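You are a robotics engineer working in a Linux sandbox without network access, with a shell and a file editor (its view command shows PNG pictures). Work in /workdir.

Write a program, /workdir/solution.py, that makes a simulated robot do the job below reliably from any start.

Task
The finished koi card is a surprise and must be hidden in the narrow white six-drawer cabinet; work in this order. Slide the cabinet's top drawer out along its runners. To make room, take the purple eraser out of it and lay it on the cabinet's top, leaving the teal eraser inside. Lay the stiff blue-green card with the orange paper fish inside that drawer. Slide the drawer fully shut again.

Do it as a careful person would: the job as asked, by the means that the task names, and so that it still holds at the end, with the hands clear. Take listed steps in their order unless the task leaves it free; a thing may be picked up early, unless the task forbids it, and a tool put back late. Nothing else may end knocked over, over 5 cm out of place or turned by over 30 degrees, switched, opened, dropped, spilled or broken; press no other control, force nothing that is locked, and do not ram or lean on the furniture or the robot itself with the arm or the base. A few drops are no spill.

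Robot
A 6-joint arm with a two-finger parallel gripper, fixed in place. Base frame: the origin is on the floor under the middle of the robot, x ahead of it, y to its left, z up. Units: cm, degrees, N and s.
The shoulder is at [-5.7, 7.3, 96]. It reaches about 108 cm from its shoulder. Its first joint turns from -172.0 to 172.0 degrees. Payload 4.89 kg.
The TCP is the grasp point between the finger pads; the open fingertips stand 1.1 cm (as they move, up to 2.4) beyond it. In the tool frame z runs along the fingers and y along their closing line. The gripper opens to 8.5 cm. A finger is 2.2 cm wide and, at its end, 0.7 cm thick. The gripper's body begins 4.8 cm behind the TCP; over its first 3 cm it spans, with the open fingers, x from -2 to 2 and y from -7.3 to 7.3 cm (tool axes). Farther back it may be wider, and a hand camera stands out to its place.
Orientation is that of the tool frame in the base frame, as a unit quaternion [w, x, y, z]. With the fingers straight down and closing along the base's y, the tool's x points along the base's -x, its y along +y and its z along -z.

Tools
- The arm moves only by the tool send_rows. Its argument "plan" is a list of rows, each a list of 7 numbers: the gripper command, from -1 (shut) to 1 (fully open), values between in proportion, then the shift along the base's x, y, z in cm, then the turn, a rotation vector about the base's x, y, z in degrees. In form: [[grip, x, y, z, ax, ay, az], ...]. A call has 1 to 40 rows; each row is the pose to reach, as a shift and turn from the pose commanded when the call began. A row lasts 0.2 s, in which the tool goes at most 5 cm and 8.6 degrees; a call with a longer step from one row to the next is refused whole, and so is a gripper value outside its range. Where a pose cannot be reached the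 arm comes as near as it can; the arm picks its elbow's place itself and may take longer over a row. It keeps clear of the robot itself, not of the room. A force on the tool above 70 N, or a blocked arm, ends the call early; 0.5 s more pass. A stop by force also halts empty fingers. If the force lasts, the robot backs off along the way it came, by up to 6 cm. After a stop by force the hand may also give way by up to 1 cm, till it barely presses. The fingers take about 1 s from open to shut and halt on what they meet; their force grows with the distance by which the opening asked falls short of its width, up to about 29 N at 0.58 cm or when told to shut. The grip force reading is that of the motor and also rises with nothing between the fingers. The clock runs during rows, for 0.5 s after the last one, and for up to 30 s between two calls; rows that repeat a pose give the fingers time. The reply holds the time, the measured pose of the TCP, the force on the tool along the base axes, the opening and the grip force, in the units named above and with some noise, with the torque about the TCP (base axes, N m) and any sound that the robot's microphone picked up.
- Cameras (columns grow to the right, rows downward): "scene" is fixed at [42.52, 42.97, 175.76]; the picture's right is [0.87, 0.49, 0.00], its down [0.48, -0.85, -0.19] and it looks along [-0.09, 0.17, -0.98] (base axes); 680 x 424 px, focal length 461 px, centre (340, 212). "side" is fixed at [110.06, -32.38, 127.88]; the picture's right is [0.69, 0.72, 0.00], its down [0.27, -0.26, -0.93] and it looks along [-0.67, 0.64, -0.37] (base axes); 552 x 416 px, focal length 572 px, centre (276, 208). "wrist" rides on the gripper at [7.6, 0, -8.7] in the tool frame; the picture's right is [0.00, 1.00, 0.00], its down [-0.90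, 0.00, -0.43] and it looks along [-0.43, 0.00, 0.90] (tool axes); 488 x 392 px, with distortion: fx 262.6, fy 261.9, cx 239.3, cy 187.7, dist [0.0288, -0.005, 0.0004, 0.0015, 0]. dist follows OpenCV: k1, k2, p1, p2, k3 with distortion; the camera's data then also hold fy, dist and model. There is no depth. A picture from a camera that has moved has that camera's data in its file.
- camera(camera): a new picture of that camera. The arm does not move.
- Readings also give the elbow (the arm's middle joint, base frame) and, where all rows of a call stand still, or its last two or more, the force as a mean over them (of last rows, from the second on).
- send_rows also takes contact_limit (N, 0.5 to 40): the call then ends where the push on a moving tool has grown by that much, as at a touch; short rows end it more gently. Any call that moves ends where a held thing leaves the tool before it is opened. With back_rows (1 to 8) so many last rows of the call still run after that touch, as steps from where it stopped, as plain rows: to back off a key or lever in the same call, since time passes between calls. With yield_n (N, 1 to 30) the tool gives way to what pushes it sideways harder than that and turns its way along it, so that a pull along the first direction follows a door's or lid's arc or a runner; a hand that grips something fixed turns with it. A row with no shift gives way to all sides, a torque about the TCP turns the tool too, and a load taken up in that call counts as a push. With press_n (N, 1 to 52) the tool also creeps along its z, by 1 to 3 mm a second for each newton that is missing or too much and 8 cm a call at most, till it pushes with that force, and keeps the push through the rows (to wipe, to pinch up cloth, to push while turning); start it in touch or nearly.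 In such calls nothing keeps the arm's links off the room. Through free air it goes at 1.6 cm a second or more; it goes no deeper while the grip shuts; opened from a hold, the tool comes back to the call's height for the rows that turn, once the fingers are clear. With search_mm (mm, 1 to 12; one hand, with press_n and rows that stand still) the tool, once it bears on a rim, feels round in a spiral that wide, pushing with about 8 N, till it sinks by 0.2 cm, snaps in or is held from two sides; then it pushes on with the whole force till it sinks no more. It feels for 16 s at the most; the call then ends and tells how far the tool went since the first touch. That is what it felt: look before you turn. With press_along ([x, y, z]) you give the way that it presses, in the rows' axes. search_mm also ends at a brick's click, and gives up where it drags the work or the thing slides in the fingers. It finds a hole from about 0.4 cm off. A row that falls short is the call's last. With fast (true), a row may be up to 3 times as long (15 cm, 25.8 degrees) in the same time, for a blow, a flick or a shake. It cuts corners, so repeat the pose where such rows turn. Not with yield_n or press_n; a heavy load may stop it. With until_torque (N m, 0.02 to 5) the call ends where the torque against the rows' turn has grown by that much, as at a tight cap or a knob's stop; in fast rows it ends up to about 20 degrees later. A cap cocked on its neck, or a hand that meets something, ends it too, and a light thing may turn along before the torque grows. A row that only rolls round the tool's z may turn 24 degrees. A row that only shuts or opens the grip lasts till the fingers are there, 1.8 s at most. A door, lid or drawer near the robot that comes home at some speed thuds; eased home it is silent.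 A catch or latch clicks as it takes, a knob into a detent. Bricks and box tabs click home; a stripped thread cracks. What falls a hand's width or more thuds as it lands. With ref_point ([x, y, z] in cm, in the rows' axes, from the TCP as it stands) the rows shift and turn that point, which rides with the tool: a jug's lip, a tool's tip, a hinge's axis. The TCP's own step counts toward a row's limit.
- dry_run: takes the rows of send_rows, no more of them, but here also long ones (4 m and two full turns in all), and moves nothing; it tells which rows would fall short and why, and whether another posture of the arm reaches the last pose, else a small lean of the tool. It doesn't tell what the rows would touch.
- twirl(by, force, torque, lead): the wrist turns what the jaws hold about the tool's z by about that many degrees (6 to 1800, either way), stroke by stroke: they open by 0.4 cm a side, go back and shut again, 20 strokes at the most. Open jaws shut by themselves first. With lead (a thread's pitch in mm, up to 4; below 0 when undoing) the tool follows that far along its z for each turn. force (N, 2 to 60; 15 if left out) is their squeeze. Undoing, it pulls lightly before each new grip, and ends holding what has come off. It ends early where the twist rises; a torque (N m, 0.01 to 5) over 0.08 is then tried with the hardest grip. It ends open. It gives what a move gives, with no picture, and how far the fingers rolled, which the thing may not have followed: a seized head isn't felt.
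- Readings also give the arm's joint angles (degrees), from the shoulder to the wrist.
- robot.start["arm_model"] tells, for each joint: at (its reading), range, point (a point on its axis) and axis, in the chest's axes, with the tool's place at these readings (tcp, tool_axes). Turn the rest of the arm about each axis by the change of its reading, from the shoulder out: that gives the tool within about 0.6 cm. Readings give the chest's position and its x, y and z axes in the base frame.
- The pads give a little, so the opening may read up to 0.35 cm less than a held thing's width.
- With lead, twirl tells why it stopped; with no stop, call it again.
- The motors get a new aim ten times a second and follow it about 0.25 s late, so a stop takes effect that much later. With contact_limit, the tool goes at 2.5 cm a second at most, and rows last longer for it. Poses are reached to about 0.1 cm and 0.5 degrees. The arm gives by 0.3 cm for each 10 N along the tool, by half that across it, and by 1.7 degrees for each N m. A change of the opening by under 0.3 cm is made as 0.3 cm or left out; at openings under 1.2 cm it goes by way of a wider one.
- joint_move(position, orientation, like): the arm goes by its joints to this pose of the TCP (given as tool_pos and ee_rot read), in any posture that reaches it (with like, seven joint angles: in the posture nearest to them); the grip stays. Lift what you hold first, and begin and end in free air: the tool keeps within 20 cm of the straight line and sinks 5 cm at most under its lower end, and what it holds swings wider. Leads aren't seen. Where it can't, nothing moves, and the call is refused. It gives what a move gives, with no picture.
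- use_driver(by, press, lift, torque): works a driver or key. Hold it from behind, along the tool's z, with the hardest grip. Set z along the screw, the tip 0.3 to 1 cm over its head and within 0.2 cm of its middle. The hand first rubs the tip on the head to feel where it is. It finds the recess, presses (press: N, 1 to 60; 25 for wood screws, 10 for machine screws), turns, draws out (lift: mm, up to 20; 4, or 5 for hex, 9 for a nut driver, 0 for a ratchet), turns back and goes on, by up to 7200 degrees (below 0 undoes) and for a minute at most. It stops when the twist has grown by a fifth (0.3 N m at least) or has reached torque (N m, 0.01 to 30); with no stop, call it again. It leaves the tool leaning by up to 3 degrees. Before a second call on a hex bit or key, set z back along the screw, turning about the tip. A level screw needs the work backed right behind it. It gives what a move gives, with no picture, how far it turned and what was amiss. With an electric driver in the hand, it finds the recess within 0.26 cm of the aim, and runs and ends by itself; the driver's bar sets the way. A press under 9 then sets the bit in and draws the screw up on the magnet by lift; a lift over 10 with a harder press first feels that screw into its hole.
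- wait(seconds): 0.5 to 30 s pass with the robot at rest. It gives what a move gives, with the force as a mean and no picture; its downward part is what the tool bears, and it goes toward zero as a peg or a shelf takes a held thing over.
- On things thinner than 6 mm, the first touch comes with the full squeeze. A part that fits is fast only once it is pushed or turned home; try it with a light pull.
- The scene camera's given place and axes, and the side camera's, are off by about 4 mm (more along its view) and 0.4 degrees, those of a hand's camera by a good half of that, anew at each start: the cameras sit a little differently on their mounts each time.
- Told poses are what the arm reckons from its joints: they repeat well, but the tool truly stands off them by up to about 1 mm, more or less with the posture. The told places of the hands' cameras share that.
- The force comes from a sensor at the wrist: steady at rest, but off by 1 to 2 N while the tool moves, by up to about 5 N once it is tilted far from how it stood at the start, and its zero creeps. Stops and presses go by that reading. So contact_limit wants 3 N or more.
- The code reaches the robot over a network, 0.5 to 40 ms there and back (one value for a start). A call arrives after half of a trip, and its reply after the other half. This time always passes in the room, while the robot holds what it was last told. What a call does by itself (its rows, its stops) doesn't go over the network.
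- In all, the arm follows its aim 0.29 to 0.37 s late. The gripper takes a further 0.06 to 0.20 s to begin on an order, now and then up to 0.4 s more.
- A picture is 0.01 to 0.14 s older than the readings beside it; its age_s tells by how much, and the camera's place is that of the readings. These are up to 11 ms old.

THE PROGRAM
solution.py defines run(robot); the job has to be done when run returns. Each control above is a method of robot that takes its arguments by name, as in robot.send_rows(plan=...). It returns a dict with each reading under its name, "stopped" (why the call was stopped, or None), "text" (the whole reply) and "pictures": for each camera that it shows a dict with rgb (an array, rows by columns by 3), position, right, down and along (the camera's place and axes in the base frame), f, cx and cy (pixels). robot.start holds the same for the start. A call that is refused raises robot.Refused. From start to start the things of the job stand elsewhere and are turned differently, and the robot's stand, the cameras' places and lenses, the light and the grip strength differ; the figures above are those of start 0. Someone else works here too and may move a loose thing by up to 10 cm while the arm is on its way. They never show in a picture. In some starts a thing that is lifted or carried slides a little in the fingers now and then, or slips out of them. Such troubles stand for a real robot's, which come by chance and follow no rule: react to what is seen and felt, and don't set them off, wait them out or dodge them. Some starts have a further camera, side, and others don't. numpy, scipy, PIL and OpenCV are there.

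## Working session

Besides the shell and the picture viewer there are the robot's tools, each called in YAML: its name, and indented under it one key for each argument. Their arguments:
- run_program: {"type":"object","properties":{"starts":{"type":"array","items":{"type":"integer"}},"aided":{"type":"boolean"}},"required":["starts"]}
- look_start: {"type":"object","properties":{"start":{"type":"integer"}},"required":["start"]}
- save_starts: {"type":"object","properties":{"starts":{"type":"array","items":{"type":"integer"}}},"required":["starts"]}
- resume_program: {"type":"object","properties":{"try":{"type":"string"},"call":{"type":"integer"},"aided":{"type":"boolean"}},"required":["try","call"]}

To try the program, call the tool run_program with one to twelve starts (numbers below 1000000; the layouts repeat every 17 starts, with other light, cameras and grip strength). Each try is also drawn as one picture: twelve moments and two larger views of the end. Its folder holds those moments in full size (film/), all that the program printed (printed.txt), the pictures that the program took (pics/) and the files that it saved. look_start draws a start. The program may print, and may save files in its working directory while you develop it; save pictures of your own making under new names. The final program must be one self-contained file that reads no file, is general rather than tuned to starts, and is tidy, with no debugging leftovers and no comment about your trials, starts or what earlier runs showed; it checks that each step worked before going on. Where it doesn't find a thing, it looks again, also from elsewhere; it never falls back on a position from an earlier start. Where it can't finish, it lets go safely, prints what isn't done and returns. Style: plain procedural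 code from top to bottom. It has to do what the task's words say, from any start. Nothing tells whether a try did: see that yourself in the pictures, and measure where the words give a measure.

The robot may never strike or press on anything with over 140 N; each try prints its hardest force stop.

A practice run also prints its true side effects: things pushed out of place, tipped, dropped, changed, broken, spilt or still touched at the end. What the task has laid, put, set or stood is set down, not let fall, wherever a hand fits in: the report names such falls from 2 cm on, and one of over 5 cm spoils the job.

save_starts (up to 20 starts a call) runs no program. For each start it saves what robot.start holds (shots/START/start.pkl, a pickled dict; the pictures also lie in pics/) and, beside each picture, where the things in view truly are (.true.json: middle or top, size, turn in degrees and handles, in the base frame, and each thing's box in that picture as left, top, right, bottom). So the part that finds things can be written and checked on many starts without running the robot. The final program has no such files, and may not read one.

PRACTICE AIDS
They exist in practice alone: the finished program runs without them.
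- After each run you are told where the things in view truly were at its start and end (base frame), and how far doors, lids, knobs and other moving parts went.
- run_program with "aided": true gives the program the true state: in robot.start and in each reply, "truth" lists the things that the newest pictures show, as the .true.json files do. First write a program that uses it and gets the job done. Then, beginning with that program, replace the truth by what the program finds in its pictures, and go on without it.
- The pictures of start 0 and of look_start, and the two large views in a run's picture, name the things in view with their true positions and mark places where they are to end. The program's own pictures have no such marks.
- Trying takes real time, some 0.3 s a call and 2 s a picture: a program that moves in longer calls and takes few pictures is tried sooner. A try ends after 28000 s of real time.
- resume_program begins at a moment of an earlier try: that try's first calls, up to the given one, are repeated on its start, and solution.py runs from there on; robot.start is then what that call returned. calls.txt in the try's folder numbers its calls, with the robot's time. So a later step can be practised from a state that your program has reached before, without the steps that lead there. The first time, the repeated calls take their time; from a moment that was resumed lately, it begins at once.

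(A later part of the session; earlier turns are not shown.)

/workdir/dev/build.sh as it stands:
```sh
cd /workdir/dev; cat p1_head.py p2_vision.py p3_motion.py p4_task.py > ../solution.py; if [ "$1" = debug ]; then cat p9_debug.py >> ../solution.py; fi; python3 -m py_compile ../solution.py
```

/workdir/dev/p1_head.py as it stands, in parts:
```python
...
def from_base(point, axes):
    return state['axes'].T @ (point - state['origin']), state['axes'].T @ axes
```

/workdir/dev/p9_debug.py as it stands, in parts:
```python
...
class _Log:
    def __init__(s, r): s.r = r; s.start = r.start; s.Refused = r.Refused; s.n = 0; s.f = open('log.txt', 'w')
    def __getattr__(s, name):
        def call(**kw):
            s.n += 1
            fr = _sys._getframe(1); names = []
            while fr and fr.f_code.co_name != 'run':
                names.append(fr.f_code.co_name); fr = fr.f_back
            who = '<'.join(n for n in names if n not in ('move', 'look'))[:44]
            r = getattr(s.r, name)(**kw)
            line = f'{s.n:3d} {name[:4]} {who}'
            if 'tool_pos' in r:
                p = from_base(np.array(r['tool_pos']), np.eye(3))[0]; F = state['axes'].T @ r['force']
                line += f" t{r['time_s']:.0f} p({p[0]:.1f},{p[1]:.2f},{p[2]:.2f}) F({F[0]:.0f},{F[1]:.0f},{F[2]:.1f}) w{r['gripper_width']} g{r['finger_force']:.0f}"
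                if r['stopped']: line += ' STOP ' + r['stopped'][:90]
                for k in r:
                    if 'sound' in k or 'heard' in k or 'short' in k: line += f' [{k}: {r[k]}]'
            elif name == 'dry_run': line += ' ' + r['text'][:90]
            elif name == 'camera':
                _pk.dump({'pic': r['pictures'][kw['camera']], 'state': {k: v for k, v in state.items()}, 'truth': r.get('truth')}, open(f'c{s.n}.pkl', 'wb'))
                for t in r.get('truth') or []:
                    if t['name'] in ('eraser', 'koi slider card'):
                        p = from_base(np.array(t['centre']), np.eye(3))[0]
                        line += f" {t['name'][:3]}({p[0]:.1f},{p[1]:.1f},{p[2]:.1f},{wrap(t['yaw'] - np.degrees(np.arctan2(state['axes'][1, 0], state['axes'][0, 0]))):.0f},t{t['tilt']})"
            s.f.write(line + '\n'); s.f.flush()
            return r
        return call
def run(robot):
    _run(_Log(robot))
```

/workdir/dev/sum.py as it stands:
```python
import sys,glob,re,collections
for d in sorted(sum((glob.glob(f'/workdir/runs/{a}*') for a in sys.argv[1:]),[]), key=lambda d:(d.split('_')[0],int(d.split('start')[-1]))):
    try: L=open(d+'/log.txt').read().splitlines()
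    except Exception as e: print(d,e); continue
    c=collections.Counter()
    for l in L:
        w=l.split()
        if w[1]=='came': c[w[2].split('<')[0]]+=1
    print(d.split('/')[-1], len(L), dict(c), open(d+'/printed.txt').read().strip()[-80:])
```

```bash
cd /workdir; python3 dev/sum.py 012; sed -n 17,62p runs/012_start6/log.txt | cut -c1-150; grep -E "lay_card|pinch" runs/012_start3/log.txt | cut -c1-150
```

```text
012_start3 86 {'find_cabinet': 1, 'look_at_top': 5, 'look_in_drawer': 3, 'pick_eraser': 1, 'drag_card': 2, 'pinch_card': 1} Done: the eraser lies on the cabinet and the card is shut in the top drawer.
012_start5 86 {'find_cabinet': 1, 'look_at_top': 5, 'look_in_drawer': 3, 'pick_eraser': 1, 'drag_card': 2, 'pinch_card': 1} Done: the eraser lies on the cabinet and the card is shut in the top drawer.
012_start6 100 {'find_cabinet': 1, 'look_at_top': 5, 'look_in_drawer': 4, 'pick_eraser': 2, 'drag_card': 2, 'pinch_card': 1} Done: the eraser lies on the cabinet and the card is shut in the top drawer.
012_start7 87 {'find_cabinet': 1, 'look_at_top': 5, 'look_in_drawer': 3, 'pick_eraser': 1, 'drag_card': 2, 'pinch_card': 1} Done: the eraser lies on the cabinet and the card is shut in the top drawer.
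012_start11 87 {'find_cabinet': 1, 'look_at_top': 5, 'look_in_drawer': 3, 'pick_eraser': 1, 'drag_card': 2, 'pinch_card': 1} Done: the eraser lies on the cabinet and the card is shut in the top drawer.
 17 came look_in_drawer<open_drawer era(-4.6,1.1,60.5,-144,t0) koi(3.3,7.4,72.2,-62,t0) era(6.8,2.4,60.5,-26,t0)
 18 dry_ in_reach<plan_eraser_grip<take_out_eraser every row is in reach
 19 send travel<pick_eraser<take_out_eraser t64 p(-3.1,-9.81,94.04) F(0,1,-0.3) w8.53 g0
 20 send travel<pick_eraser<take_out_eraser t67 p(-3.7,-7.32,84.01) F(0,0,-0.1) w8.53 g0
 21 send pick_eraser<take_out_eraser t69 p(-3.8,-7.40,73.92) F(-0,0,0.0) w8.53 g0
 22 send pick_eraser<take_out_eraser t76 p(-3.9,-1.01,64.65) F(0,0,-0.5) w8.53 g0
 23 came pick_eraser<take_out_eraser era(-4.6,1.1,60.5,-144,t0) koi(3.3,7.4,72.2,-62,t0) era(6.8,2.4,60.5,-26,t0)
 24 send pick_eraser<take_out_eraser t78 p(-3.9,0.48,62.78) F(0,0,-0.4) w8.53 g0
 25 send set_grip<pick_eraser<take_out_eraser t81 p(-3.9,0.46,62.82) F(-0,-0,2.3) w2.24 g24
 26 send pick_eraser<take_out_eraser t83 p(-3.8,-6.17,64.58) F(0,0,-0.4) w0.0 g12 STOP stopped in row 7: the held thing left the tool; the commanded p
 27 send travel<look_in_drawer<take_out_eraser t91 p(-0.7,-17.95,91.95) F(0,0,-0.3) w8.48 g0
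 28 send travel<look_in_drawer<take_out_eraser t94 p(-0.0,-21.03,93.97) F(0,0,0.5) w8.48 g0
 29 came look_in_drawer<take_out_eraser era(-4.2,-1.9,60.5,-87,t0) koi(3.3,7.4,72.2,-62,t0) era(6.8,2.3,60.5,-26,t0)
 30 dry_ in_reach<plan_eraser_grip<take_out_eraser every row is in reach
 31 send travel<pick_eraser<take_out_eraser t102 p(-3.4,-10.13,94.00) F(-0,0,0.1) w4.56 g0
 32 send travel<pick_eraser<take_out_eraser t105 p(-4.0,-8.19,84.01) F(-0,0,0.1) w4.56 g0
 33 send pick_eraser<take_out_eraser t107 p(-4.0,-8.07,74.03) F(-0,1,0.0) w4.56 g0
 34 send pick_eraser<take_out_eraser t113 p(-4.1,-3.32,64.56) F(-0,-0,-0.4) w4.56 g0
 35 came pick_eraser<take_out_eraser era(-4.2,-1.9,60.5,-87,t0) koi(3.3,7.4,72.2,-62,t0) era(6.8,2.3,60.5,-26,t0)
 36 send pick_eraser<take_out_eraser t116 p(-4.2,-1.98,62.71) F(-0,1,0.1) w4.56 g0
 37 send set_grip<pick_eraser<take_out_eraser t118 p(-4.2,-1.98,62.71) F(-0,1,0.2) w2.2 g24
 38 send pick_eraser<take_out_eraser t122 p(-4.0,-8.14,77.30) F(-0,1,-0.6) w2.2 g24
 39 send lay_eraser<take_out_eraser t126 p(-5.0,17.29,77.36) F(0,0,-0.1) w2.2 g24
 40 send lay_eraser<take_out_eraser t130 p(-4.9,17.26,74.86) F(0,0,0.4) w2.2 g24 STOP stopped in row 16: the force on the tool changed by as much as w
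 41 send set_grip<lay_eraser<take_out_eraser t132 p(-5.0,17.21,74.88) F(-0,1,0.0) w4.61 g0
 42 send shift<lay_eraser<take_out_eraser t134 p(-5.0,17.21,77.89) F(-0,1,-0.4) w4.61 g0
 43 send travel<look_at_top<card_on_top<take_out_eras t141 p(-0.8,3.68,97.29) F(0,0,0.1) w8.48 g0
 44 send travel<look_at_top<card_on_top<take_out_eras t143 p(-0.0,1.07,100.04) F(0,-0,-0.2) w8.48 g0
 45 came look_at_top<card_on_top<take_out_eraser era(-5.1,17.4,72.6,-86,t0) koi(3.3,7.4,72.2,-62,t0) era(6.8,2.3,60.5,-26,t0)
 46 send travel<drag_card<slide_card<hide_card t148 p(4.4,5.57,81.62) F(0,-0,0.5) w8.48 g0
 47 came drag_card<slide_card<hide_card era(-5.1,17.4,72.6,-86,t0) koi(3.3,7.4,72.2,-62,t0)
 48 send set_grip<drag_card<slide_card<hide_card t150 p(4.4,5.57,81.63) F(0,-0,0.5) w3.6 g0
 49 send drag_card<slide_card<hide_card t152 p(4.5,5.63,75.88) F(0,0,0.6) w3.6 g0
 50 send drag_card<slide_card<hide_card t154 p(4.4,5.64,74.53) F(0,0,0.7) w3.6 g0 STOP stopped in row 10: the force on the tool changed by as much as 
 51 send drag_card<slide_card<hide_card t162 p(4.0,5.60,74.49) F(-3,-2,10.3) w3.72 g2
 52 send shift<drag_card<slide_card<hide_card t164 p(4.0,5.51,77.04) F(0,0,0.6) w3.6 g0
 53 send travel<look_at_top<card_on_top<hide_card t167 p(0.0,0.95,99.93) F(-0,0,0.5) w8.53 g0
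 54 came look_at_top<card_on_top<hide_card era(-5.1,17.4,72.6,-86,t0) koi(1.9,5.5,72.2,-2,t0) era(6.8,2.3,60.5,-26,t0)
 55 send travel<drag_card<slide_card<hide_card t170 p(4.1,7.47,81.68) F(0,0,0.1) w8.53 g0
 56 came drag_card<slide_card<hide_card era(-5.1,17.4,72.6,-86,t0) koi(1.9,5.5,72.2,-2,t0)
 57 send set_grip<drag_card<slide_card<hide_card t172 p(4.1,7.47,81.67) F(-0,0,0.6) w3.6 g0
 58 send drag_card<slide_card<hide_card t174 p(4.1,7.40,75.82) F(-0,-0,0.1) w3.6 g0
 59 send drag_card<slide_card<hide_card t176 p(4.2,7.39,74.52) F(0,0,1.4) w3.6 g0 STOP stopped in row 9: the force on the tool changed by as much as w
 60 send drag_card<slide_card<hide_card t179 p(4.1,3.87,74.50) F(0,4,9.0) w3.68 g2
 61 send shift<drag_card<slide_card<hide_card t180 p(4.0,3.68,76.97) F(0,0,0.4) w3.6 g0
 62 send travel<look_at_top<card_on_top<hide_card t183 p(-0.1,1.00,100.01) F(0,0,0.4) w8.53 g0
 52 send swing_wrist<travel<pinch_card<hide_card t141 p(-0.0,-14.03,98.04) F(0,-0,0.0) w8.51 g0
 53 join swing_wrist<travel<pinch_card<hide_card t144 p(-16.8,-12.16,105.96) F(3,1,-2.0) w8.51 g0
 54 join swing_wrist<travel<pinch_card<hide_card t146 p(-0.0,-13.96,97.98) F(0,2,-0.9) w8.51 g0
 55 send travel<pinch_card<hide_card t149 p(-3.5,-5.06,86.04) F(-0,1,0.4) w8.51 g0
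 56 came pinch_card<hide_card era(5.0,8.0,72.6,164,t0) koi(-8.4,2.1,72.2,-2,t0) era(7.1,-6.8,60.5,-25,t0)
 57 send pinch_card<hide_card t152 p(-8.7,-7.24,75.10) F(1,2,-1.0) w5.05 g0
 58 send pinch_card<hide_card t156 p(-8.7,-3.21,73.80) F(1,2,-2.1) w5.05 g0
 59 send set_grip<pinch_card<hide_card t158 p(-8.7,-3.21,73.80) F(1,2,-2.1) w2.05 g0
 60 send set_grip<pinch_card<hide_card t160 p(-8.7,-3.21,73.80) F(1,2,-2.3) w0.36 g24
 61 send lay_card<hide_card t169 p(1.5,-19.19,77.96) F(0,1,0.4) w0.36 g24
 62 send lay_card<hide_card t174 p(2.9,-23.22,78.78) F(1,0,-0.2) w0.36 g24
 63 send lay_card<hide_card t179 p(3.0,-23.21,68.79) F(0,0,1.4) w0.36 g24
 64 send lay_card<hide_card t180 p(3.0,-23.18,68.39) F(1,1,0.5) w0.36 g24 STOP stopped in row 5: the force on the tool changed by as much as was asked
 65 send set_grip<lay_card<hide_card t182 p(3.0,-23.17,68.41) F(1,0,0.3) w1.58 g0
 66 send lay_card<hide_card t184 p(3.2,-23.20,67.30) F(1,0,0.3) w3.99 g0
 67 send lay_card<hide_card t189 p(-1.3,-23.22,63.69) F(1,-0,0.3) w3.99 g0
 68 send shift<lay_card<hide_card t191 p(-1.2,-23.26,68.67) F(1,1,-0.1) w3.99 g0
 69 send shift<lay_card<hide_card t193 p(-1.3,-23.24,82.68) F(1,0,0.7) w3.99 g0
```

```bash
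cd /workdir; python3 - <<'E'
p='dev/p9_debug.py'; s=open(p).read()
s=s.replace('''open(f'c{s.n}.pkl', 'wb'))
                for t in r.get('truth') or []:
                    if t['name'] in ('eraser', 'koi slider card'):
                        p = from_base(np.array(t['centre']), np.eye(3))[0]
                        line +=''','''open(f'c{s.n}.pkl', 'wb'))
            if True:
                for t in r.get('truth') or []:
                    if t['name'] in ('eraser', 'koi slider card'):
                        p = from_base(np.array(t['centre']), np.eye(3))[0]
                        key = t['name'][:3] + str(np.round(t['centre'], 0)) + str(round(t['yaw'] / 3))
                        if key in s.seen and name != 'camera': continue
                        s.seen.add(key)
                        line +=''')
s=s.replace("s.n = 0;","s.n = 0; s.seen = set();")
s=s.replace("line += ' STOP ' + r['stopped'][:90]","line += ' STOP ' + r['stopped'].replace('stopped in row ', '').replace('the force on the tool changed by as much as was asked', 'touch').split('; the commanded')[0][:90]")
open(p,'w').write(s)
E
bash dev/build.sh debug
```

```text
(no output)
```

run_program:
  starts: [3,25,26,27,30,31,32,33]
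  aided: true

```text
start 3: the program ran to its end; ended at 282 s after 96 calls; force stops 0; side effects: none; picture: runs/013_start3/film.png
truly, at the start (base frame, cm): top paper cabinet drawer middle [32.0, 77.9, 62.6], slid to 0.0 (shut 0.0, open 36.5); paper cabinet top top [32.0, 87.1, 72.0], turned 0.0 degrees; koi slider card middle [27.8, 83.8, 72.2], turned -70.0 degrees; stamp platform middle [72.5, 51.5, 79.1], turned 0.0 degrees
truly, at the end (base frame, cm): top paper cabinet drawer middle [32.0, 77.9, 62.6], slid to -0.0 (shut 0.0, open 36.5); eraser middle [37.0, 72.5, 72.6], turned 164.0 degrees; paper cabinet top top [32.0, 87.1, 72.0], turned 0.0 degrees; koi slider card middle [38.1, 77.4, 60.1], turned -90.0 degrees; tape roll middle [32.0, 98.0, 74.3], turned 0.0 degrees; plywood square middle [64.0, 80.0, 78.2], turned 3.0 degrees; tape roll middle [25.6, 98.0, 74.3], turned 0.0 degrees; tape roll middle [38.4, 98.0, 74.3], turned 0.0 degrees; stamp platform lid middle [72.5, 63.4, 89.4], turned to 105.0 degrees (shut -1.0, open 105.0); marker cap middle [62.6, 93.3, 91.2], turned 0.0 degrees; tape stand middle [32.0, 98.0, 74.7], turned 0.0 degrees; tape roll middle [19.2, 98.0, 74.3], turned 0.0 degrees; tape roll middle [44.8, 98.0, 74.3], turned 0.0 degrees; marker cap middle [60.2, 97.5, 91.2], turned 0.0 degrees; marker middle [62.6, 93.3, 85.8], turned 0.0 degrees
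truly, parts that move: top paper cabinet drawer slides from 0 (shut) to 365 (open) mm: 0 at the start, 0 to 363.6 on the way, -0 at the end; paper koi slides from 0 (shut) to 86 (open) mm: 0 at the start, 0 to 0.1 on the way, 0.1 at the end; stamp platform lid turns from -1 (shut) to 105 (open) degrees: 105 at the start, 105 to 105 on the way, 105 at the end; second paper cabinet drawer slides from 0 (shut) to 365 (open) mm: 0 at the start, 0 to 0 on the way, 0 at the end; third paper cabinet drawer slides from 0 (shut) to 365 (open) mm: 0 at the start, 0 to 0 on the way, 0 at the end; fourth paper cabinet drawer slides from 0 (shut) to 365 (open) mm: 0 at the start, 0 to 0 on the way, 0 at the end
Done: the eraser lies on the cabinet and the card is shut in the top drawer.

start 25: the program ran to its end; ended at 257 s after 86 calls; force stops 0; side effects: none; picture: runs/013_start25/film.png
truly, at the start (base frame, cm): top paper cabinet drawer middle [32.0, 82.9, 62.6], slid to 0.0 (shut 0.0, open 36.5); paper cabinet top top [32.0, 92.1, 72.0], turned 0.0 degrees; koi slider card middle [25.6, 78.4, 72.2], turned 167.0 degrees; stamp platform middle [72.5, 56.5, 79.1], turned 0.0 degrees; stamp platform lid middle [72.5, 68.4, 89.4], turned to 105.0 degrees (shut -1.0, open 105.0); paper koi middle [29.5, 77.2, 72.5], slid to 0.0 (shut 0.0, open 8.6)
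truly, at the end (base frame, cm): top paper cabinet drawer middle [32.0, 82.9, 62.6], slid to -0.0 (shut 0.0, open 36.5); eraser middle [38.9, 85.4, 72.6], turned 173.0 degrees; paper cabinet top top [32.0, 92.1, 72.0], turned 0.0 degrees; koi slider card middle [38.1, 82.4, 60.1], turned 90.0 degrees; paper koi middle [37.7, 78.3, 60.4], slid to 0.0 (shut 0.0, open 8.6); plywood square middle [64.0, 85.0, 78.2], turned 3.0 degrees; tape roll middle [32.0, 103.0, 74.3], turned 0.0 degrees; stamp platform lid middle [72.5, 68.4, 89.4], turned to 105.0 degrees (shut -1.0, open 105.0); tape roll middle [38.4, 103.0, 74.3], turned 0.0 degrees; tape roll middle [25.6, 103.0, 74.3], turned 0.0 degrees; tape stand middle [32.0, 103.0, 74.7], turned 0.0 degrees; tape roll middle [44.8, 103.0, 74.3], turned 0.0 degrees; tape roll middle [19.2, 103.0, 74.3], turned 0.0 degrees; marker cap middle [60.2, 102.5, 91.2], turned 0.0 degrees; marker middle [62.6, 98.3, 85.8], turned 0.0 degrees
truly, parts that move: top paper cabinet drawer slides from 0 (shut) to 365 (open) mm: 0 at the start, 0 to 363.2 on the way, -0 at the end; stamp platform lid turns from -1 (shut) to 105 (open) degrees: 105 at the start, 105 to 105 on the way, 105 at the end; paper koi slides from 0 (shut) to 86 (open) mm: 0 at the start, 0 to 0 on the way, 0 at the end; second paper cabinet drawer slides from 0 (shut) to 365 (open) mm: 0 at the start, 0 to 0 on the way, 0 at the end; third paper cabinet drawer slides from 0 (shut) to 365 (open) mm: 0 at the start, 0 to 0 on the way, 0 at the end; fourth paper cabinet drawer slides from 0 (shut) to 365 (open) mm: 0 at the start, 0 to 0 on the way, 0 at the end
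Done: the eraser lies on the cabinet and the card is shut in the top drawer.

start 26: the program ran to its end; ended at 321 s after 106 calls; force stops 0; side effects: none; picture: runs/013_start26/film.png
truly, at the start (base frame, cm): top paper cabinet drawer middle [32.0, 87.9, 62.6], slid to 0.0 (shut 0.0, open 36.5); paper cabinet top top [32.0, 97.1, 72.0], turned 0.0 degrees; koi slider card middle [37.1, 84.4, 72.2], turned 101.0 degrees
truly, at the end (base frame, cm): top paper cabinet drawer middle [32.0, 87.9, 62.6], slid to -0.0 (shut 0.0, open 36.5); eraser middle [22.6, 86.2, 72.6], turned -144.0 degrees; paper cabinet top top [32.0, 97.1, 72.0], turned 0.0 degrees; koi slider card middle [37.5, 87.4, 60.1], turned 90.0 degrees; paper koi middle [37.1, 83.5, 60.4], slid to 0.22 (shut 0.0, open 8.6); plywood square middle [64.0, 90.0, 78.2], turned 3.0 degrees; tape roll middle [32.0, 108.0, 74.3], turned 0.0 degrees; tape roll middle [25.6, 108.0, 74.3], turned 0.0 degrees; tape roll middle [38.4, 108.0, 74.3], turned 0.0 degrees; stamp platform lid middle [72.5, 73.4, 89.4], turned to 105.0 degrees (shut -1.0, open 105.0); marker cap middle [62.6, 103.3, 91.2], turned 0.0 degrees; tape stand middle [32.0, 108.0, 74.7], turned 0.0 degrees; tape roll middle [19.2, 108.0, 74.3], turned 0.0 degrees; tape roll middle [44.8, 108.0, 74.3], turned 0.0 degrees; marker cap middle [60.2, 107.5, 91.2], turned 0.0 degrees; marker middle [62.6, 103.3, 85.8], turned 0.0 degrees
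truly, parts that move: top paper cabinet drawer slides from 0 (shut) to 365 (open) mm: 0 at the start, 0 to 363 on the way, -0 at the end; paper koi slides from 0 (shut) to 86 (open) mm: 0 at the start, 0 to 2.3 on the way, 2.2 at the end; stamp platform lid turns from -1 (shut) to 105 (open) degrees: 105 at the start, 105 to 105 on the way, 105 at the end; second paper cabinet drawer slides from 0 (shut) to 365 (open) mm: 0 at the start, 0 to 0 on the way, 0 at the end; third paper cabinet drawer slides from 0 (shut) to 365 (open) mm: 0 at the start, 0 to 0 on the way, 0 at the end; fourth paper cabinet drawer slides from 0 (shut) to 365 (open) mm: 0 at the start, 0 to 0 on the way, 0 at the end
Done: the eraser lies on the cabinet and the card is shut in the top drawer.

start 27: the program ran to its end; ended at 255 s after 86 calls; force stops 0; side effects: none; picture: runs/013_start27/film.png
truly, at the start (base frame, cm): top paper cabinet drawer middle [32.0, 87.9, 62.6], slid to 0.0 (shut 0.0, open 36.5); paper cabinet top top [32.0, 97.1, 72.0], turned 0.0 degrees; koi slider card middle [31.9, 91.9, 72.2], turned -154.0 degrees
truly, at the end (base frame, cm): top paper cabinet drawer middle [32.0, 87.9, 62.6], slid to -0.0 (shut 0.0, open 36.5); eraser middle [21.4, 82.6, 72.6], turned 130.0 degrees; paper cabinet top top [32.0, 97.1, 72.0], turned 0.0 degrees; koi slider card middle [37.9, 87.9, 60.1], turned 89.0 degrees; plywood square middle [64.0, 90.0, 78.2], turned 3.0 degrees; tape roll middle [32.0, 108.0, 74.3], turned 0.0 degrees; stamp platform lid middle [72.5, 73.4, 89.4], turned to 105.0 degrees (shut -1.0, open 105.0); tape roll middle [38.4, 108.0, 74.3], turned 0.0 degrees; tape roll middle [25.6, 108.0, 74.3], turned 0.0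 degrees; marker cap middle [62.6, 103.3, 91.2], turned 0.0 degrees; tape stand middle [32.0, 108.0, 74.7], turned 0.0 degrees; tape roll middle [44.8, 108.0, 74.3], turned 0.0 degrees; marker cap middle [60.2, 107.5, 91.2], turned 0.0 degrees; tape roll middle [19.2, 108.0, 74.3], turned 0.0 degrees; marker middle [62.6, 103.3, 85.8], turned 0.0 degrees; marker middle [60.2, 107.5, 85.8], turned 0.0 degrees
truly, parts that move: top paper cabinet drawer slides from 0 (shut) to 365 (open) mm: 0 at the start, 0 to 362 on the way, -0 at the end; paper koi slides from 0 (shut) to 86 (open) mm: 0 at the start, 0 to 0.1 on the way, 0.1 at the end; stamp platform lid turns from -1 (shut) to 105 (open) degrees: 105 at the start, 105 to 105 on the way, 105 at the end; second paper cabinet drawer slides from 0 (shut) to 365 (open) mm: 0 at the start, 0 to 0 on the way, 0 at the end; third paper cabinet drawer slides from 0 (shut) to 365 (open) mm: 0 at the start, 0 to 0 on the way, 0 at the end; fourth paper cabinet drawer slides from 0 (shut) to 365 (open) mm: 0 at the start, 0 to 0 on the way, 0 at the end
Done: the eraser lies on the cabinet and the card is shut in the top drawer.

start 30: the program ran to its end; ended at 258 s after 86 calls; force stops 0; side effects: none; picture: runs/013_start30/film.png
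truly, at the start (base frame, cm): top paper cabinet drawer middle [32.0, 82.9, 62.6], slid to 0.0 (shut 0.0, open 36.5); paper cabinet top top [32.0, 92.1, 72.0], turned 0.0 degrees; koi slider card middle [30.7, 76.0, 72.2], turned -67.0 degrees; paper koi middle [29.4, 79.9, 72.5], slid to 0.0 (shut 0.0, open 8.6)
truly, at the end (base frame, cm): top paper cabinet drawer middle [32.0, 82.9, 62.6], slid to 0.0 (shut 0.0, open 36.5); eraser middle [27.0, 89.3, 72.6], turned 17.0 degrees; paper cabinet top top [32.0, 92.1, 72.0], turned 0.0 degrees; koi slider card middle [38.5, 82.5, 60.1], turned -90.0 degrees; plywood square middle [64.0, 85.0, 78.2], turned 3.0 degrees; tape roll middle [32.0, 103.0, 74.3], turned 0.0 degrees; stamp platform lid middle [72.5, 68.4, 89.4], turned to 105.0 degrees (shut -1.0, open 105.0); tape roll middle [38.4, 103.0, 74.3], turned 0.0 degrees; tape roll middle [25.6, 103.0, 74.3], turned 0.0 degrees; marker cap middle [62.6, 98.3, 91.2], turned 0.0 degrees; tape stand middle [32.0, 103.0, 74.7], turned 0.0 degrees; paper koi middle [38.8, 86.6, 60.4], slid to 0.01 (shut 0.0, open 8.6); tape roll middle [44.8, 103.0, 74.3], turned 0.0 degrees; tape roll middle [19.2, 103.0, 74.3], turned 0.0 degrees; marker cap middle [60.2, 102.5, 91.2], turned 0.0 degrees; marker middle [62.6, 98.3, 85.8], turned 0.0 degrees
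truly, parts that move: top paper cabinet drawer slides from 0 (shut) to 365 (open) mm: 0 at the start, 0 to 348.5 on the way, 0 at the end; paper koi slides from 0 (shut) to 86 (open) mm: 0 at the start, 0 to 0.1 on the way, 0.1 at the end; stamp platform lid turns from -1 (shut) to 105 (open) degrees: 105 at the start, 105 to 105 on the way, 105 at the end; second paper cabinet drawer slides from 0 (shut) to 365 (open) mm: 0 at the start, 0 to 0 on the way, 0 at the end; third paper cabinet drawer slides from 0 (shut) to 365 (open) mm: 0 at the start, 0 to 0 on the way, 0 at the end; fourth paper cabinet drawer slides from 0 (shut) to 365 (open) mm: 0 at the start, 0 to 0 on the way, 0 at the end
Done: the eraser lies on the cabinet and the card is shut in the top drawer.

start 31: the program ran to its end; ended at 262 s after 86 calls; force stops 0; side effects: none; picture: runs/013_start31/film.png
truly, at the start (base frame, cm): top paper cabinet drawer middle [37.0, 82.9, 62.6], slid to 0.0 (shut 0.0, open 36.5); paper cabinet top top [37.0, 92.1, 72.0], turned 0.0 degrees; koi slider card middle [40.8, 81.5, 72.2], turned 67.0 degrees
truly, at the end (base frame, cm): top paper cabinet drawer middle [37.0, 82.9, 62.6], slid to -0.0 (shut 0.0, open 36.5); eraser middle [29.9, 85.6, 72.6], turned 165.0 degrees; paper cabinet top top [37.0, 92.1, 72.0], turned 0.0 degrees; koi slider card middle [42.9, 82.6, 60.1], turned -89.0 degrees; plywood square middle [69.0, 85.0, 78.2], turned 3.0 degrees; tape roll middle [37.0, 103.0, 74.3], turned 0.0 degrees; tape roll middle [43.4, 103.0, 74.3], turned 0.0 degrees; tape roll middle [30.6, 103.0, 74.3], turned 0.0 degrees; stamp platform lid middle [77.5, 68.4, 89.4], turned to 105.0 degrees (shut -1.0, open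 105.0); tape stand middle [37.0, 103.0, 74.7], turned 0.0 degrees; paper koi middle [43.3, 86.7, 60.4], slid to 0.01 (shut 0.0, open 8.6); tape roll middle [49.8, 103.0, 74.3], turned 0.0 degrees; tape roll middle [24.2, 103.0, 74.3], turned 0.0 degrees
truly, parts that move: top paper cabinet drawer slides from 0 (shut) to 365 (open) mm: 0 at the start, 0 to 362 on the way, -0 at the end; paper koi slides from 0 (shut) to 86 (open) mm: 0 at the start, 0 to 0.1 on the way, 0.1 at the end; stamp platform lid turns from -1 (shut) to 105 (open) degrees: 105 at the start, 105 to 105 on the way, 105 at the end; second paper cabinet drawer slides from 0 (shut) to 365 (open) mm: 0 at the start, 0 to 0 on the way, 0 at the end; third paper cabinet drawer slides from 0 (shut) to 365 (open) mm: 0 at the start, 0 to 0 on the way, 0 at the end; fourth paper cabinet drawer slides from 0 (shut) to 365 (open) mm: 0 at the start, 0 to 0 on the way, 0 at the end; marker carousel turns from 0 (shut) to 360 (open) degrees: 0 at the start, 0 to 0 on the way, 0 at the end
Done: the eraser lies on the cabinet and the card is shut in the top drawer.

start 32: the program ran to its end; ended at 261 s after 86 calls; force stops 0; side effects: none; picture: runs/013_start32/film.png
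truly, at the start (base frame, cm): top paper cabinet drawer middle [32.0, 87.9, 62.6], slid to 0.0 (shut 0.0, open 36.5); paper cabinet top top [32.0, 97.1, 72.0], turned 0.0 degrees; koi slider card middle [32.4, 89.0, 72.2], turned 10.0 degrees
truly, at the end (base frame, cm): top paper cabinet drawer middle [32.0, 87.9, 62.6], slid to -0.0 (shut 0.0, open 36.5); eraser middle [21.3, 80.4, 72.6], turned -48.0 degrees; paper cabinet top top [32.0, 97.1, 72.0], turned 0.0 degrees; koi slider card middle [37.8, 87.9, 60.1], turned -90.0 degrees; tape roll middle [32.0, 108.0, 74.3], turned 0.0 degrees; plywood square middle [64.0, 90.0, 78.2], turned 3.0 degrees; tape roll middle [38.4, 108.0, 74.3], turned 0.0 degrees; tape roll middle [25.6, 108.0, 74.3], turned 0.0 degrees; stamp platform lid middle [72.5, 73.4, 89.4], turned to 105.0 degrees (shut -1.0, open 105.0); marker cap middle [62.6, 103.3, 91.2], turned 0.0 degrees; tape stand middle [32.0, 108.0, 74.7], turned 0.0 degrees; tape roll middle [44.8, 108.0, 74.3], turned 0.0 degrees; tape roll middle [19.2, 108.0, 74.3], turned 0.0 degrees; paper koi middle [38.1, 92.0, 60.4], slid to 0.01 (shut 0.0, open 8.6); marker cap middle [60.2, 107.5, 91.2], turned 0.0 degrees; marker middle [62.6, 103.3, 85.8], turned 0.0 degrees
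truly, parts that move: top paper cabinet drawer slides from 0 (shut) to 365 (open) mm: 0 at the start, 0 to 361.2 on the way, -0 at the end; paper koi slides from 0 (shut) to 86 (open) mm: 0 at the start, 0 to 0.1 on the way, 0.1 at the end; stamp platform lid turns from -1 (shut) to 105 (open) degrees: 105 at the start, 105 to 105 on the way, 105 at the end; second paper cabinet drawer slides from 0 (shut) to 365 (open) mm: 0 at the start, 0 to 0 on the way, 0 at the end; third paper cabinet drawer slides from 0 (shut) to 365 (open) mm: 0 at the start, 0 to 0 on the way, 0 at the end; fourth paper cabinet drawer slides from 0 (shut) to 365 (open) mm: 0 at the start, 0 to 0 on the way, 0 at the end
Done: the eraser lies on the cabinet and the card is shut in the top drawer.

start 33: the program ran to its end; ended at 249 s after 85 calls; force stops 0; side effects: none; picture: runs/013_start33/film.png
truly, at the start (base frame, cm): top paper cabinet drawer middle [32.0, 77.9, 62.6], slid to 0.0 (shut 0.0, open 36.5); paper cabinet top top [32.0, 87.1, 72.0], turned 0.0 degrees; koi slider card middle [42.8, 70.7, 72.2], turned 0.0 degrees; stamp platform middle [72.5, 51.5, 79.1], turned 0.0 degrees
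truly, at the end (base frame, cm): top paper cabinet drawer middle [32.0, 77.9, 62.6], slid to -0.0 (shut 0.0, open 36.5); eraser middle [30.8, 82.2, 72.6], turned 145.0 degrees; paper cabinet top top [32.0, 87.1, 72.0], turned 0.0 degrees; koi slider card middle [39.5, 77.3, 60.1], turned -90.0 degrees; plywood square middle [64.0, 80.0, 78.2], turned 3.0 degrees; stamp platform lid middle [72.5, 63.4, 89.4], turned to 105.0 degrees (shut -1.0, open 105.0); tape roll middle [32.0, 98.0, 74.3], turned 0.0 degrees; tape roll middle [38.4, 98.0, 74.3], turned 0.0 degrees; tape roll middle [25.6, 98.0, 74.3], turned 0.0 degrees; marker cap middle [62.6, 93.3, 91.2], turned 0.0 degrees; tape stand middle [32.0, 98.0, 74.7], turned 0.0 degrees; paper koi middle [39.9, 81.4, 60.4], slid to 0.02 (shut 0.0, open 8.6); tape roll middle [44.8, 98.0, 74.3], turned 0.0 degrees; tape roll middle [19.2, 98.0, 74.3], turned 0.0 degrees; marker cap middle [60.2, 97.5, 91.2], turned 0.0 degrees; marker middle [62.6, 93.3, 85.8], turned 0.0 degrees
truly, parts that move: top paper cabinet drawer slides from 0 (shut) to 365 (open) mm: 0 at the start, 0 to 365 on the way, -0 at the end; paper koi slides from 0 (shut) to 86 (open) mm: 0 at the start, 0 to 0.2 on the way, 0.2 at the end; stamp platform lid turns from -1 (shut) to 105 (open) degrees: 105 at the start, 105 to 105 on the way, 105 at the end; second paper cabinet drawer slides from 0 (shut) to 365 (open) mm: 0 at the start, 0 to 0 on the way, 0 at the end; third paper cabinet drawer slides from 0 (shut) to 365 (open) mm: 0 at the start, 0 to 0 on the way, 0 at the end; fourth paper cabinet drawer slides from 0 (shut) to 365 (open) mm: 0 at the start, 0 to 0 on the way, 0 at the end
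Done: the eraser lies on the cabinet and the card is shut in the top drawer.
```

```bash
cd /workdir; python3 dev/sum.py 013 | cut -c1-150; echo; sed -n 17,45p runs/013_start3/log.txt | cut -c1-170;  grep -E "lay_card|set_grip<pinch" runs/013_start3/log.txt | cut -c1-170; echo; grep -E "lay_card|set_grip<pinch" runs/013_start33/log.txt | cut -c1-170; echo; sed -n 9,17p runs/013_start30/log.txt | cut -c1-170
```

```text
013_start3 96 {'find_cabinet': 1, 'look_at_top': 5, 'look_in_drawer': 4, 'pick_eraser': 2, 'drag_card': 2, 'pinch_card': 1} Done: the eraser lies on t
013_start25 86 {'find_cabinet': 1, 'look_at_top': 5, 'look_in_drawer': 3, 'pick_eraser': 1, 'drag_card': 2, 'pinch_card': 1} Done: the eraser lies on 
013_start26 106 {'find_cabinet': 1, 'look_at_top': 7, 'look_in_drawer': 3, 'pick_eraser': 1, 'drag_card': 4, 'pinch_card': 1} Done: the eraser lies on
013_start27 86 {'find_cabinet': 1, 'look_at_top': 5, 'look_in_drawer': 3, 'pick_eraser': 1, 'drag_card': 2, 'pinch_card': 1} Done: the eraser lies on 
013_start30 86 {'find_cabinet': 1, 'look_at_top': 5, 'look_in_drawer': 3, 'pick_eraser': 1, 'drag_card': 2, 'pinch_card': 1} Done: the eraser lies on 
013_start31 86 {'find_cabinet': 1, 'look_at_top': 5, 'look_in_drawer': 3, 'pick_eraser': 1, 'drag_card': 2, 'pinch_card': 1} Done: the eraser lies on 
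013_start32 86 {'find_cabinet': 1, 'look_at_top': 5, 'look_in_drawer': 3, 'pick_eraser': 1, 'drag_card': 2, 'pinch_card': 1} Done: the eraser lies on 
013_start33 85 {'find_cabinet': 1, 'look_at_top': 5, 'look_in_drawer': 3, 'pick_eraser': 1, 'drag_card': 2, 'pinch_card': 1} Done: the eraser lies on 

 17 came look_in_drawer<open_drawer era(-2.6,-9.2,60.5,164,t0) koi(-4.0,19.4,72.2,-70,t0) era(7.1,-7.0,60.5,-25,t0)
 18 dry_ in_reach<plan_eraser_grip<take_out_eraser every row is in reach
 19 send travel<pick_eraser<take_out_eraser t62 p(-2.7,-9.21,83.96) F(0,-0,-0.1) w4.59 g0
 20 send pick_eraser<take_out_eraser t64 p(-2.7,-9.18,74.07) F(1,-0,0.2) w4.59 g0
 21 send pick_eraser<take_out_eraser t69 p(-2.7,-9.15,64.37) F(0,-0,0.1) w4.59 g0
 22 came pick_eraser<take_out_eraser era(-2.6,-9.2,60.5,164,t0) koi(-4.0,19.4,72.2,-70,t0) era(7.1,-7.0,60.5,-25,t0)
 23 send pick_eraser<take_out_eraser t71 p(-2.7,-9.32,62.54) F(1,0,0.3) w4.59 g0
 24 send set_grip<pick_eraser<take_out_eraser t73 p(-2.7,-9.33,62.54) F(1,0,0.7) w2.21 g28
 25 send pick_eraser<take_out_eraser t77 p(-2.7,-9.23,77.21) F(1,-0,-0.3) w0.0 g19 STOP 15: the held thing left the tool [heard: thud] era(-2.6,-9.2,61.4,164,t0)
 26 send travel<look_in_drawer<take_out_eraser t81 p(-0.0,-20.99,94.00) F(1,0,-0.1) w8.51 g0
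 27 came look_in_drawer<take_out_eraser era(-2.6,-9.3,60.5,164,t0) koi(-4.0,19.4,72.2,-70,t0) era(7.1,-7.0,60.5,-25,t0)
 28 dry_ in_reach<plan_eraser_grip<take_out_eraser every row is in reach
 29 send travel<pick_eraser<take_out_eraser t87 p(-2.7,-9.28,84.00) F(1,0,0.3) w4.59 g0
 30 send pick_eraser<take_out_eraser t89 p(-2.7,-9.24,73.98) F(1,0,0.8) w4.59 g0
 31 send pick_eraser<take_out_eraser t94 p(-2.7,-9.30,64.39) F(0,0,0.2) w4.59 g0
 32 came pick_eraser<take_out_eraser era(-2.6,-9.3,60.5,164,t0) koi(-4.0,19.4,72.2,-70,t0) era(7.1,-7.0,60.5,-25,t0)
 33 send pick_eraser<take_out_eraser t96 p(-2.7,-9.37,62.56) F(1,0,0.4) w4.59 g0
 34 send set_grip<pick_eraser<take_out_eraser t98 p(-2.7,-9.37,62.57) F(1,0,0.9) w2.21 g28
 35 send pick_eraser<take_out_eraser t102 p(-2.7,-9.31,77.19) F(1,0,0.2) w2.21 g28 era(-2.6,-9.3,75.1,165,t0)
 36 send lay_eraser<take_out_eraser t105 p(5.1,8.05,77.06) F(0,-0,0.3) w2.21 g28 era(5.1,8.1,75.0,164,t0)
 37 send lay_eraser<take_out_eraser t109 p(5.0,8.06,74.68) F(1,0,0.3) w2.21 g28 STOP 16: touch era(5.1,8.1,72.6,164,t0)
 38 send set_grip<lay_eraser<take_out_eraser t111 p(5.0,8.06,74.68) F(1,-0,0.2) w4.59 g0
 39 send shift<lay_eraser<take_out_eraser t112 p(5.0,8.05,77.65) F(1,-0,-0.1) w4.59 g0
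 40 send travel<look_at_top<card_on_top<take_out_eras t117 p(-0.0,1.08,100.03) F(1,-0,0.2) w8.48 g0
 41 came look_at_top<card_on_top<take_out_eraser era(5.1,8.1,72.6,164,t0) koi(-4.0,19.4,72.2,-70,t0) era(7.1,-7.0,60.5,-25,t0)
 42 send travel<drag_card<slide_card<hide_card t121 p(-3.4,17.38,81.60) F(1,0,0.8) w8.48 g0
 43 came drag_card<slide_card<hide_card era(5.1,8.1,72.6,164,t0) koi(-4.0,19.4,72.2,-70,t0) era(7.1,-7.0,60.5,-25,t0)
 44 send set_grip<drag_card<slide_card<hide_card t123 p(-3.4,17.40,81.66) F(1,1,0.8) w3.63 g0
 45 send drag_card<slide_card<hide_card t125 p(-3.4,17.40,75.83) F(0,0,0.9) w3.63 g0
 69 send set_grip<pinch_card<hide_card t182 p(-8.6,-3.29,73.76) F(1,1,-1.7) w2.05 g1 koi(-8.4,2.2,72.5,-1,t4)
 70 send set_grip<pinch_card<hide_card t184 p(-8.6,-3.29,73.76) F(1,2,-2.1) w0.36 g24 koi(-8.4,2.3,73.0,-1,t8)
 71 send lay_card<hide_card t192 p(1.5,-19.20,77.92) F(-0,1,-0.1) w0.36 g24 koi(3.8,-15.9,73.8,-42,t48)
 72 send lay_card<hide_card t198 p(3.0,-23.18,78.70) F(0,1,-0.2) w0.36 g24 koi(7.0,-23.4,74.7,-90,t45)
 73 send lay_card<hide_card t202 p(3.1,-23.27,68.65) F(1,0,0.0) w0.36 g24 koi(7.1,-23.4,64.6,-90,t45)
 74 send lay_card<hide_card t205 p(3.1,-23.24,67.80) F(1,0,0.7) w0.36 g24 STOP 9: touch koi(7.1,-23.4,63.8,-90,t45)
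 75 send set_grip<lay_card<hide_card t207 p(3.1,-23.24,67.80) F(1,0,0.3) w1.58 g0
 76 send lay_card<hide_card t208 p(3.2,-23.27,67.20) F(1,-0,-0.2) w3.99 g0 koi(6.8,-23.4,62.8,-90,t31)
 77 send lay_card<hide_card t213 p(-1.3,-23.25,63.65) F(1,0,0.0) w3.99 g0 koi(6.1,-23.3,60.1,-90,t0)
 78 send shift<lay_card<hide_card t215 p(-1.3,-23.25,68.68) F(0,0,0.2) w3.99 g0
 79 send shift<lay_card<hide_card t217 p(-1.3,-23.22,82.67) F(0,-0,-0.5) w3.99 g0

 58 send set_grip<pinch_card<hide_card t150 p(4.9,-3.28,73.72) F(-0,-3,1.3) w2.04 g0 koi(4.8,2.6,72.5,-1,t3)
 59 send set_grip<pinch_card<hide_card t151 p(4.9,-3.28,73.72) F(-0,-2,1.7) w0.36 g18 koi(4.8,2.7,72.9,-1,t8)
 60 send lay_card<hide_card t160 p(1.6,-19.52,78.03) F(-1,-1,0.7) w0.36 g19 koi(3.9,-16.2,73.6,-47,t50)
 61 send lay_card<hide_card t165 p(2.9,-23.12,78.87) F(-1,-0,1.0) w0.36 g19 koi(7.6,-23.1,74.3,-91,t45)
 62 send lay_card<hide_card t170 p(3.0,-23.26,68.77) F(-0,0,1.3) w0.36 g19 koi(7.6,-23.2,64.1,-91,t45)
 63 send lay_card<hide_card t171 p(2.9,-23.21,68.37) F(0,-0,2.3) w0.36 g19 STOP 6: touch
 64 send set_grip<lay_card<hide_card t173 p(2.9,-23.21,68.35) F(0,-0,1.6) w1.61 g0
 65 send lay_card<hide_card t175 p(3.1,-23.24,67.31) F(-0,-1,2.0) w4.01 g0 koi(7.6,-23.0,62.5,-90,t27)
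 66 send lay_card<hide_card t180 p(-1.2,-23.24,63.62) F(-0,-0,0.7) w4.01 g0 koi(7.3,-23.0,60.1,-90,t0)
 67 send shift<lay_card<hide_card t182 p(-1.2,-23.18,68.65) F(0,-0,0.7) w4.01 g0
 68 send shift<lay_card<hide_card t184 p(-1.3,-23.17,82.68) F(-0,-0,0.8) w4.01 g0

  9 send slide_drawer<open_drawer t24 p(0.1,-4.36,65.12) F(-1,0,2.8) w1.2 g35 STOP 4: touch
 10 send slide_drawer<open_drawer t35 p(-0.1,-31.02,65.30) F(-2,4,5.4) w1.24 g35
 11 send slide_drawer<open_drawer t39 p(-0.1,-38.84,65.29) F(-6,1,12.5) w1.24 g34
 12 send slide_drawer<open_drawer t40 p(-0.1,-38.87,65.28) F(-5,0,8.5) w1.24 g35 STOP 1: touch
 13 send set_grip<leave_handle<open_drawer t43 p(-0.1,-38.88,65.29) F(-0,1,0.6) w3.16 g0
 14 send leave_handle<open_drawer t44 p(0.1,-39.92,67.50) F(-0,1,0.8) w3.16 g0
 15 send leave_handle<open_drawer t47 p(0.0,-28.06,84.00) F(-0,-0,-0.4) w3.16 g0
 16 send travel<look_in_drawer<open_drawer t54 p(0.0,-20.96,93.94) F(-0,-1,-0.7) w8.53 g0
 17 came look_in_drawer<open_drawer era(1.7,-22.6,60.5,16,t0) koi(-1.4,6.6,72.2,-67,t0) era(0.7,-2.1,60.5,-26,t0)
```

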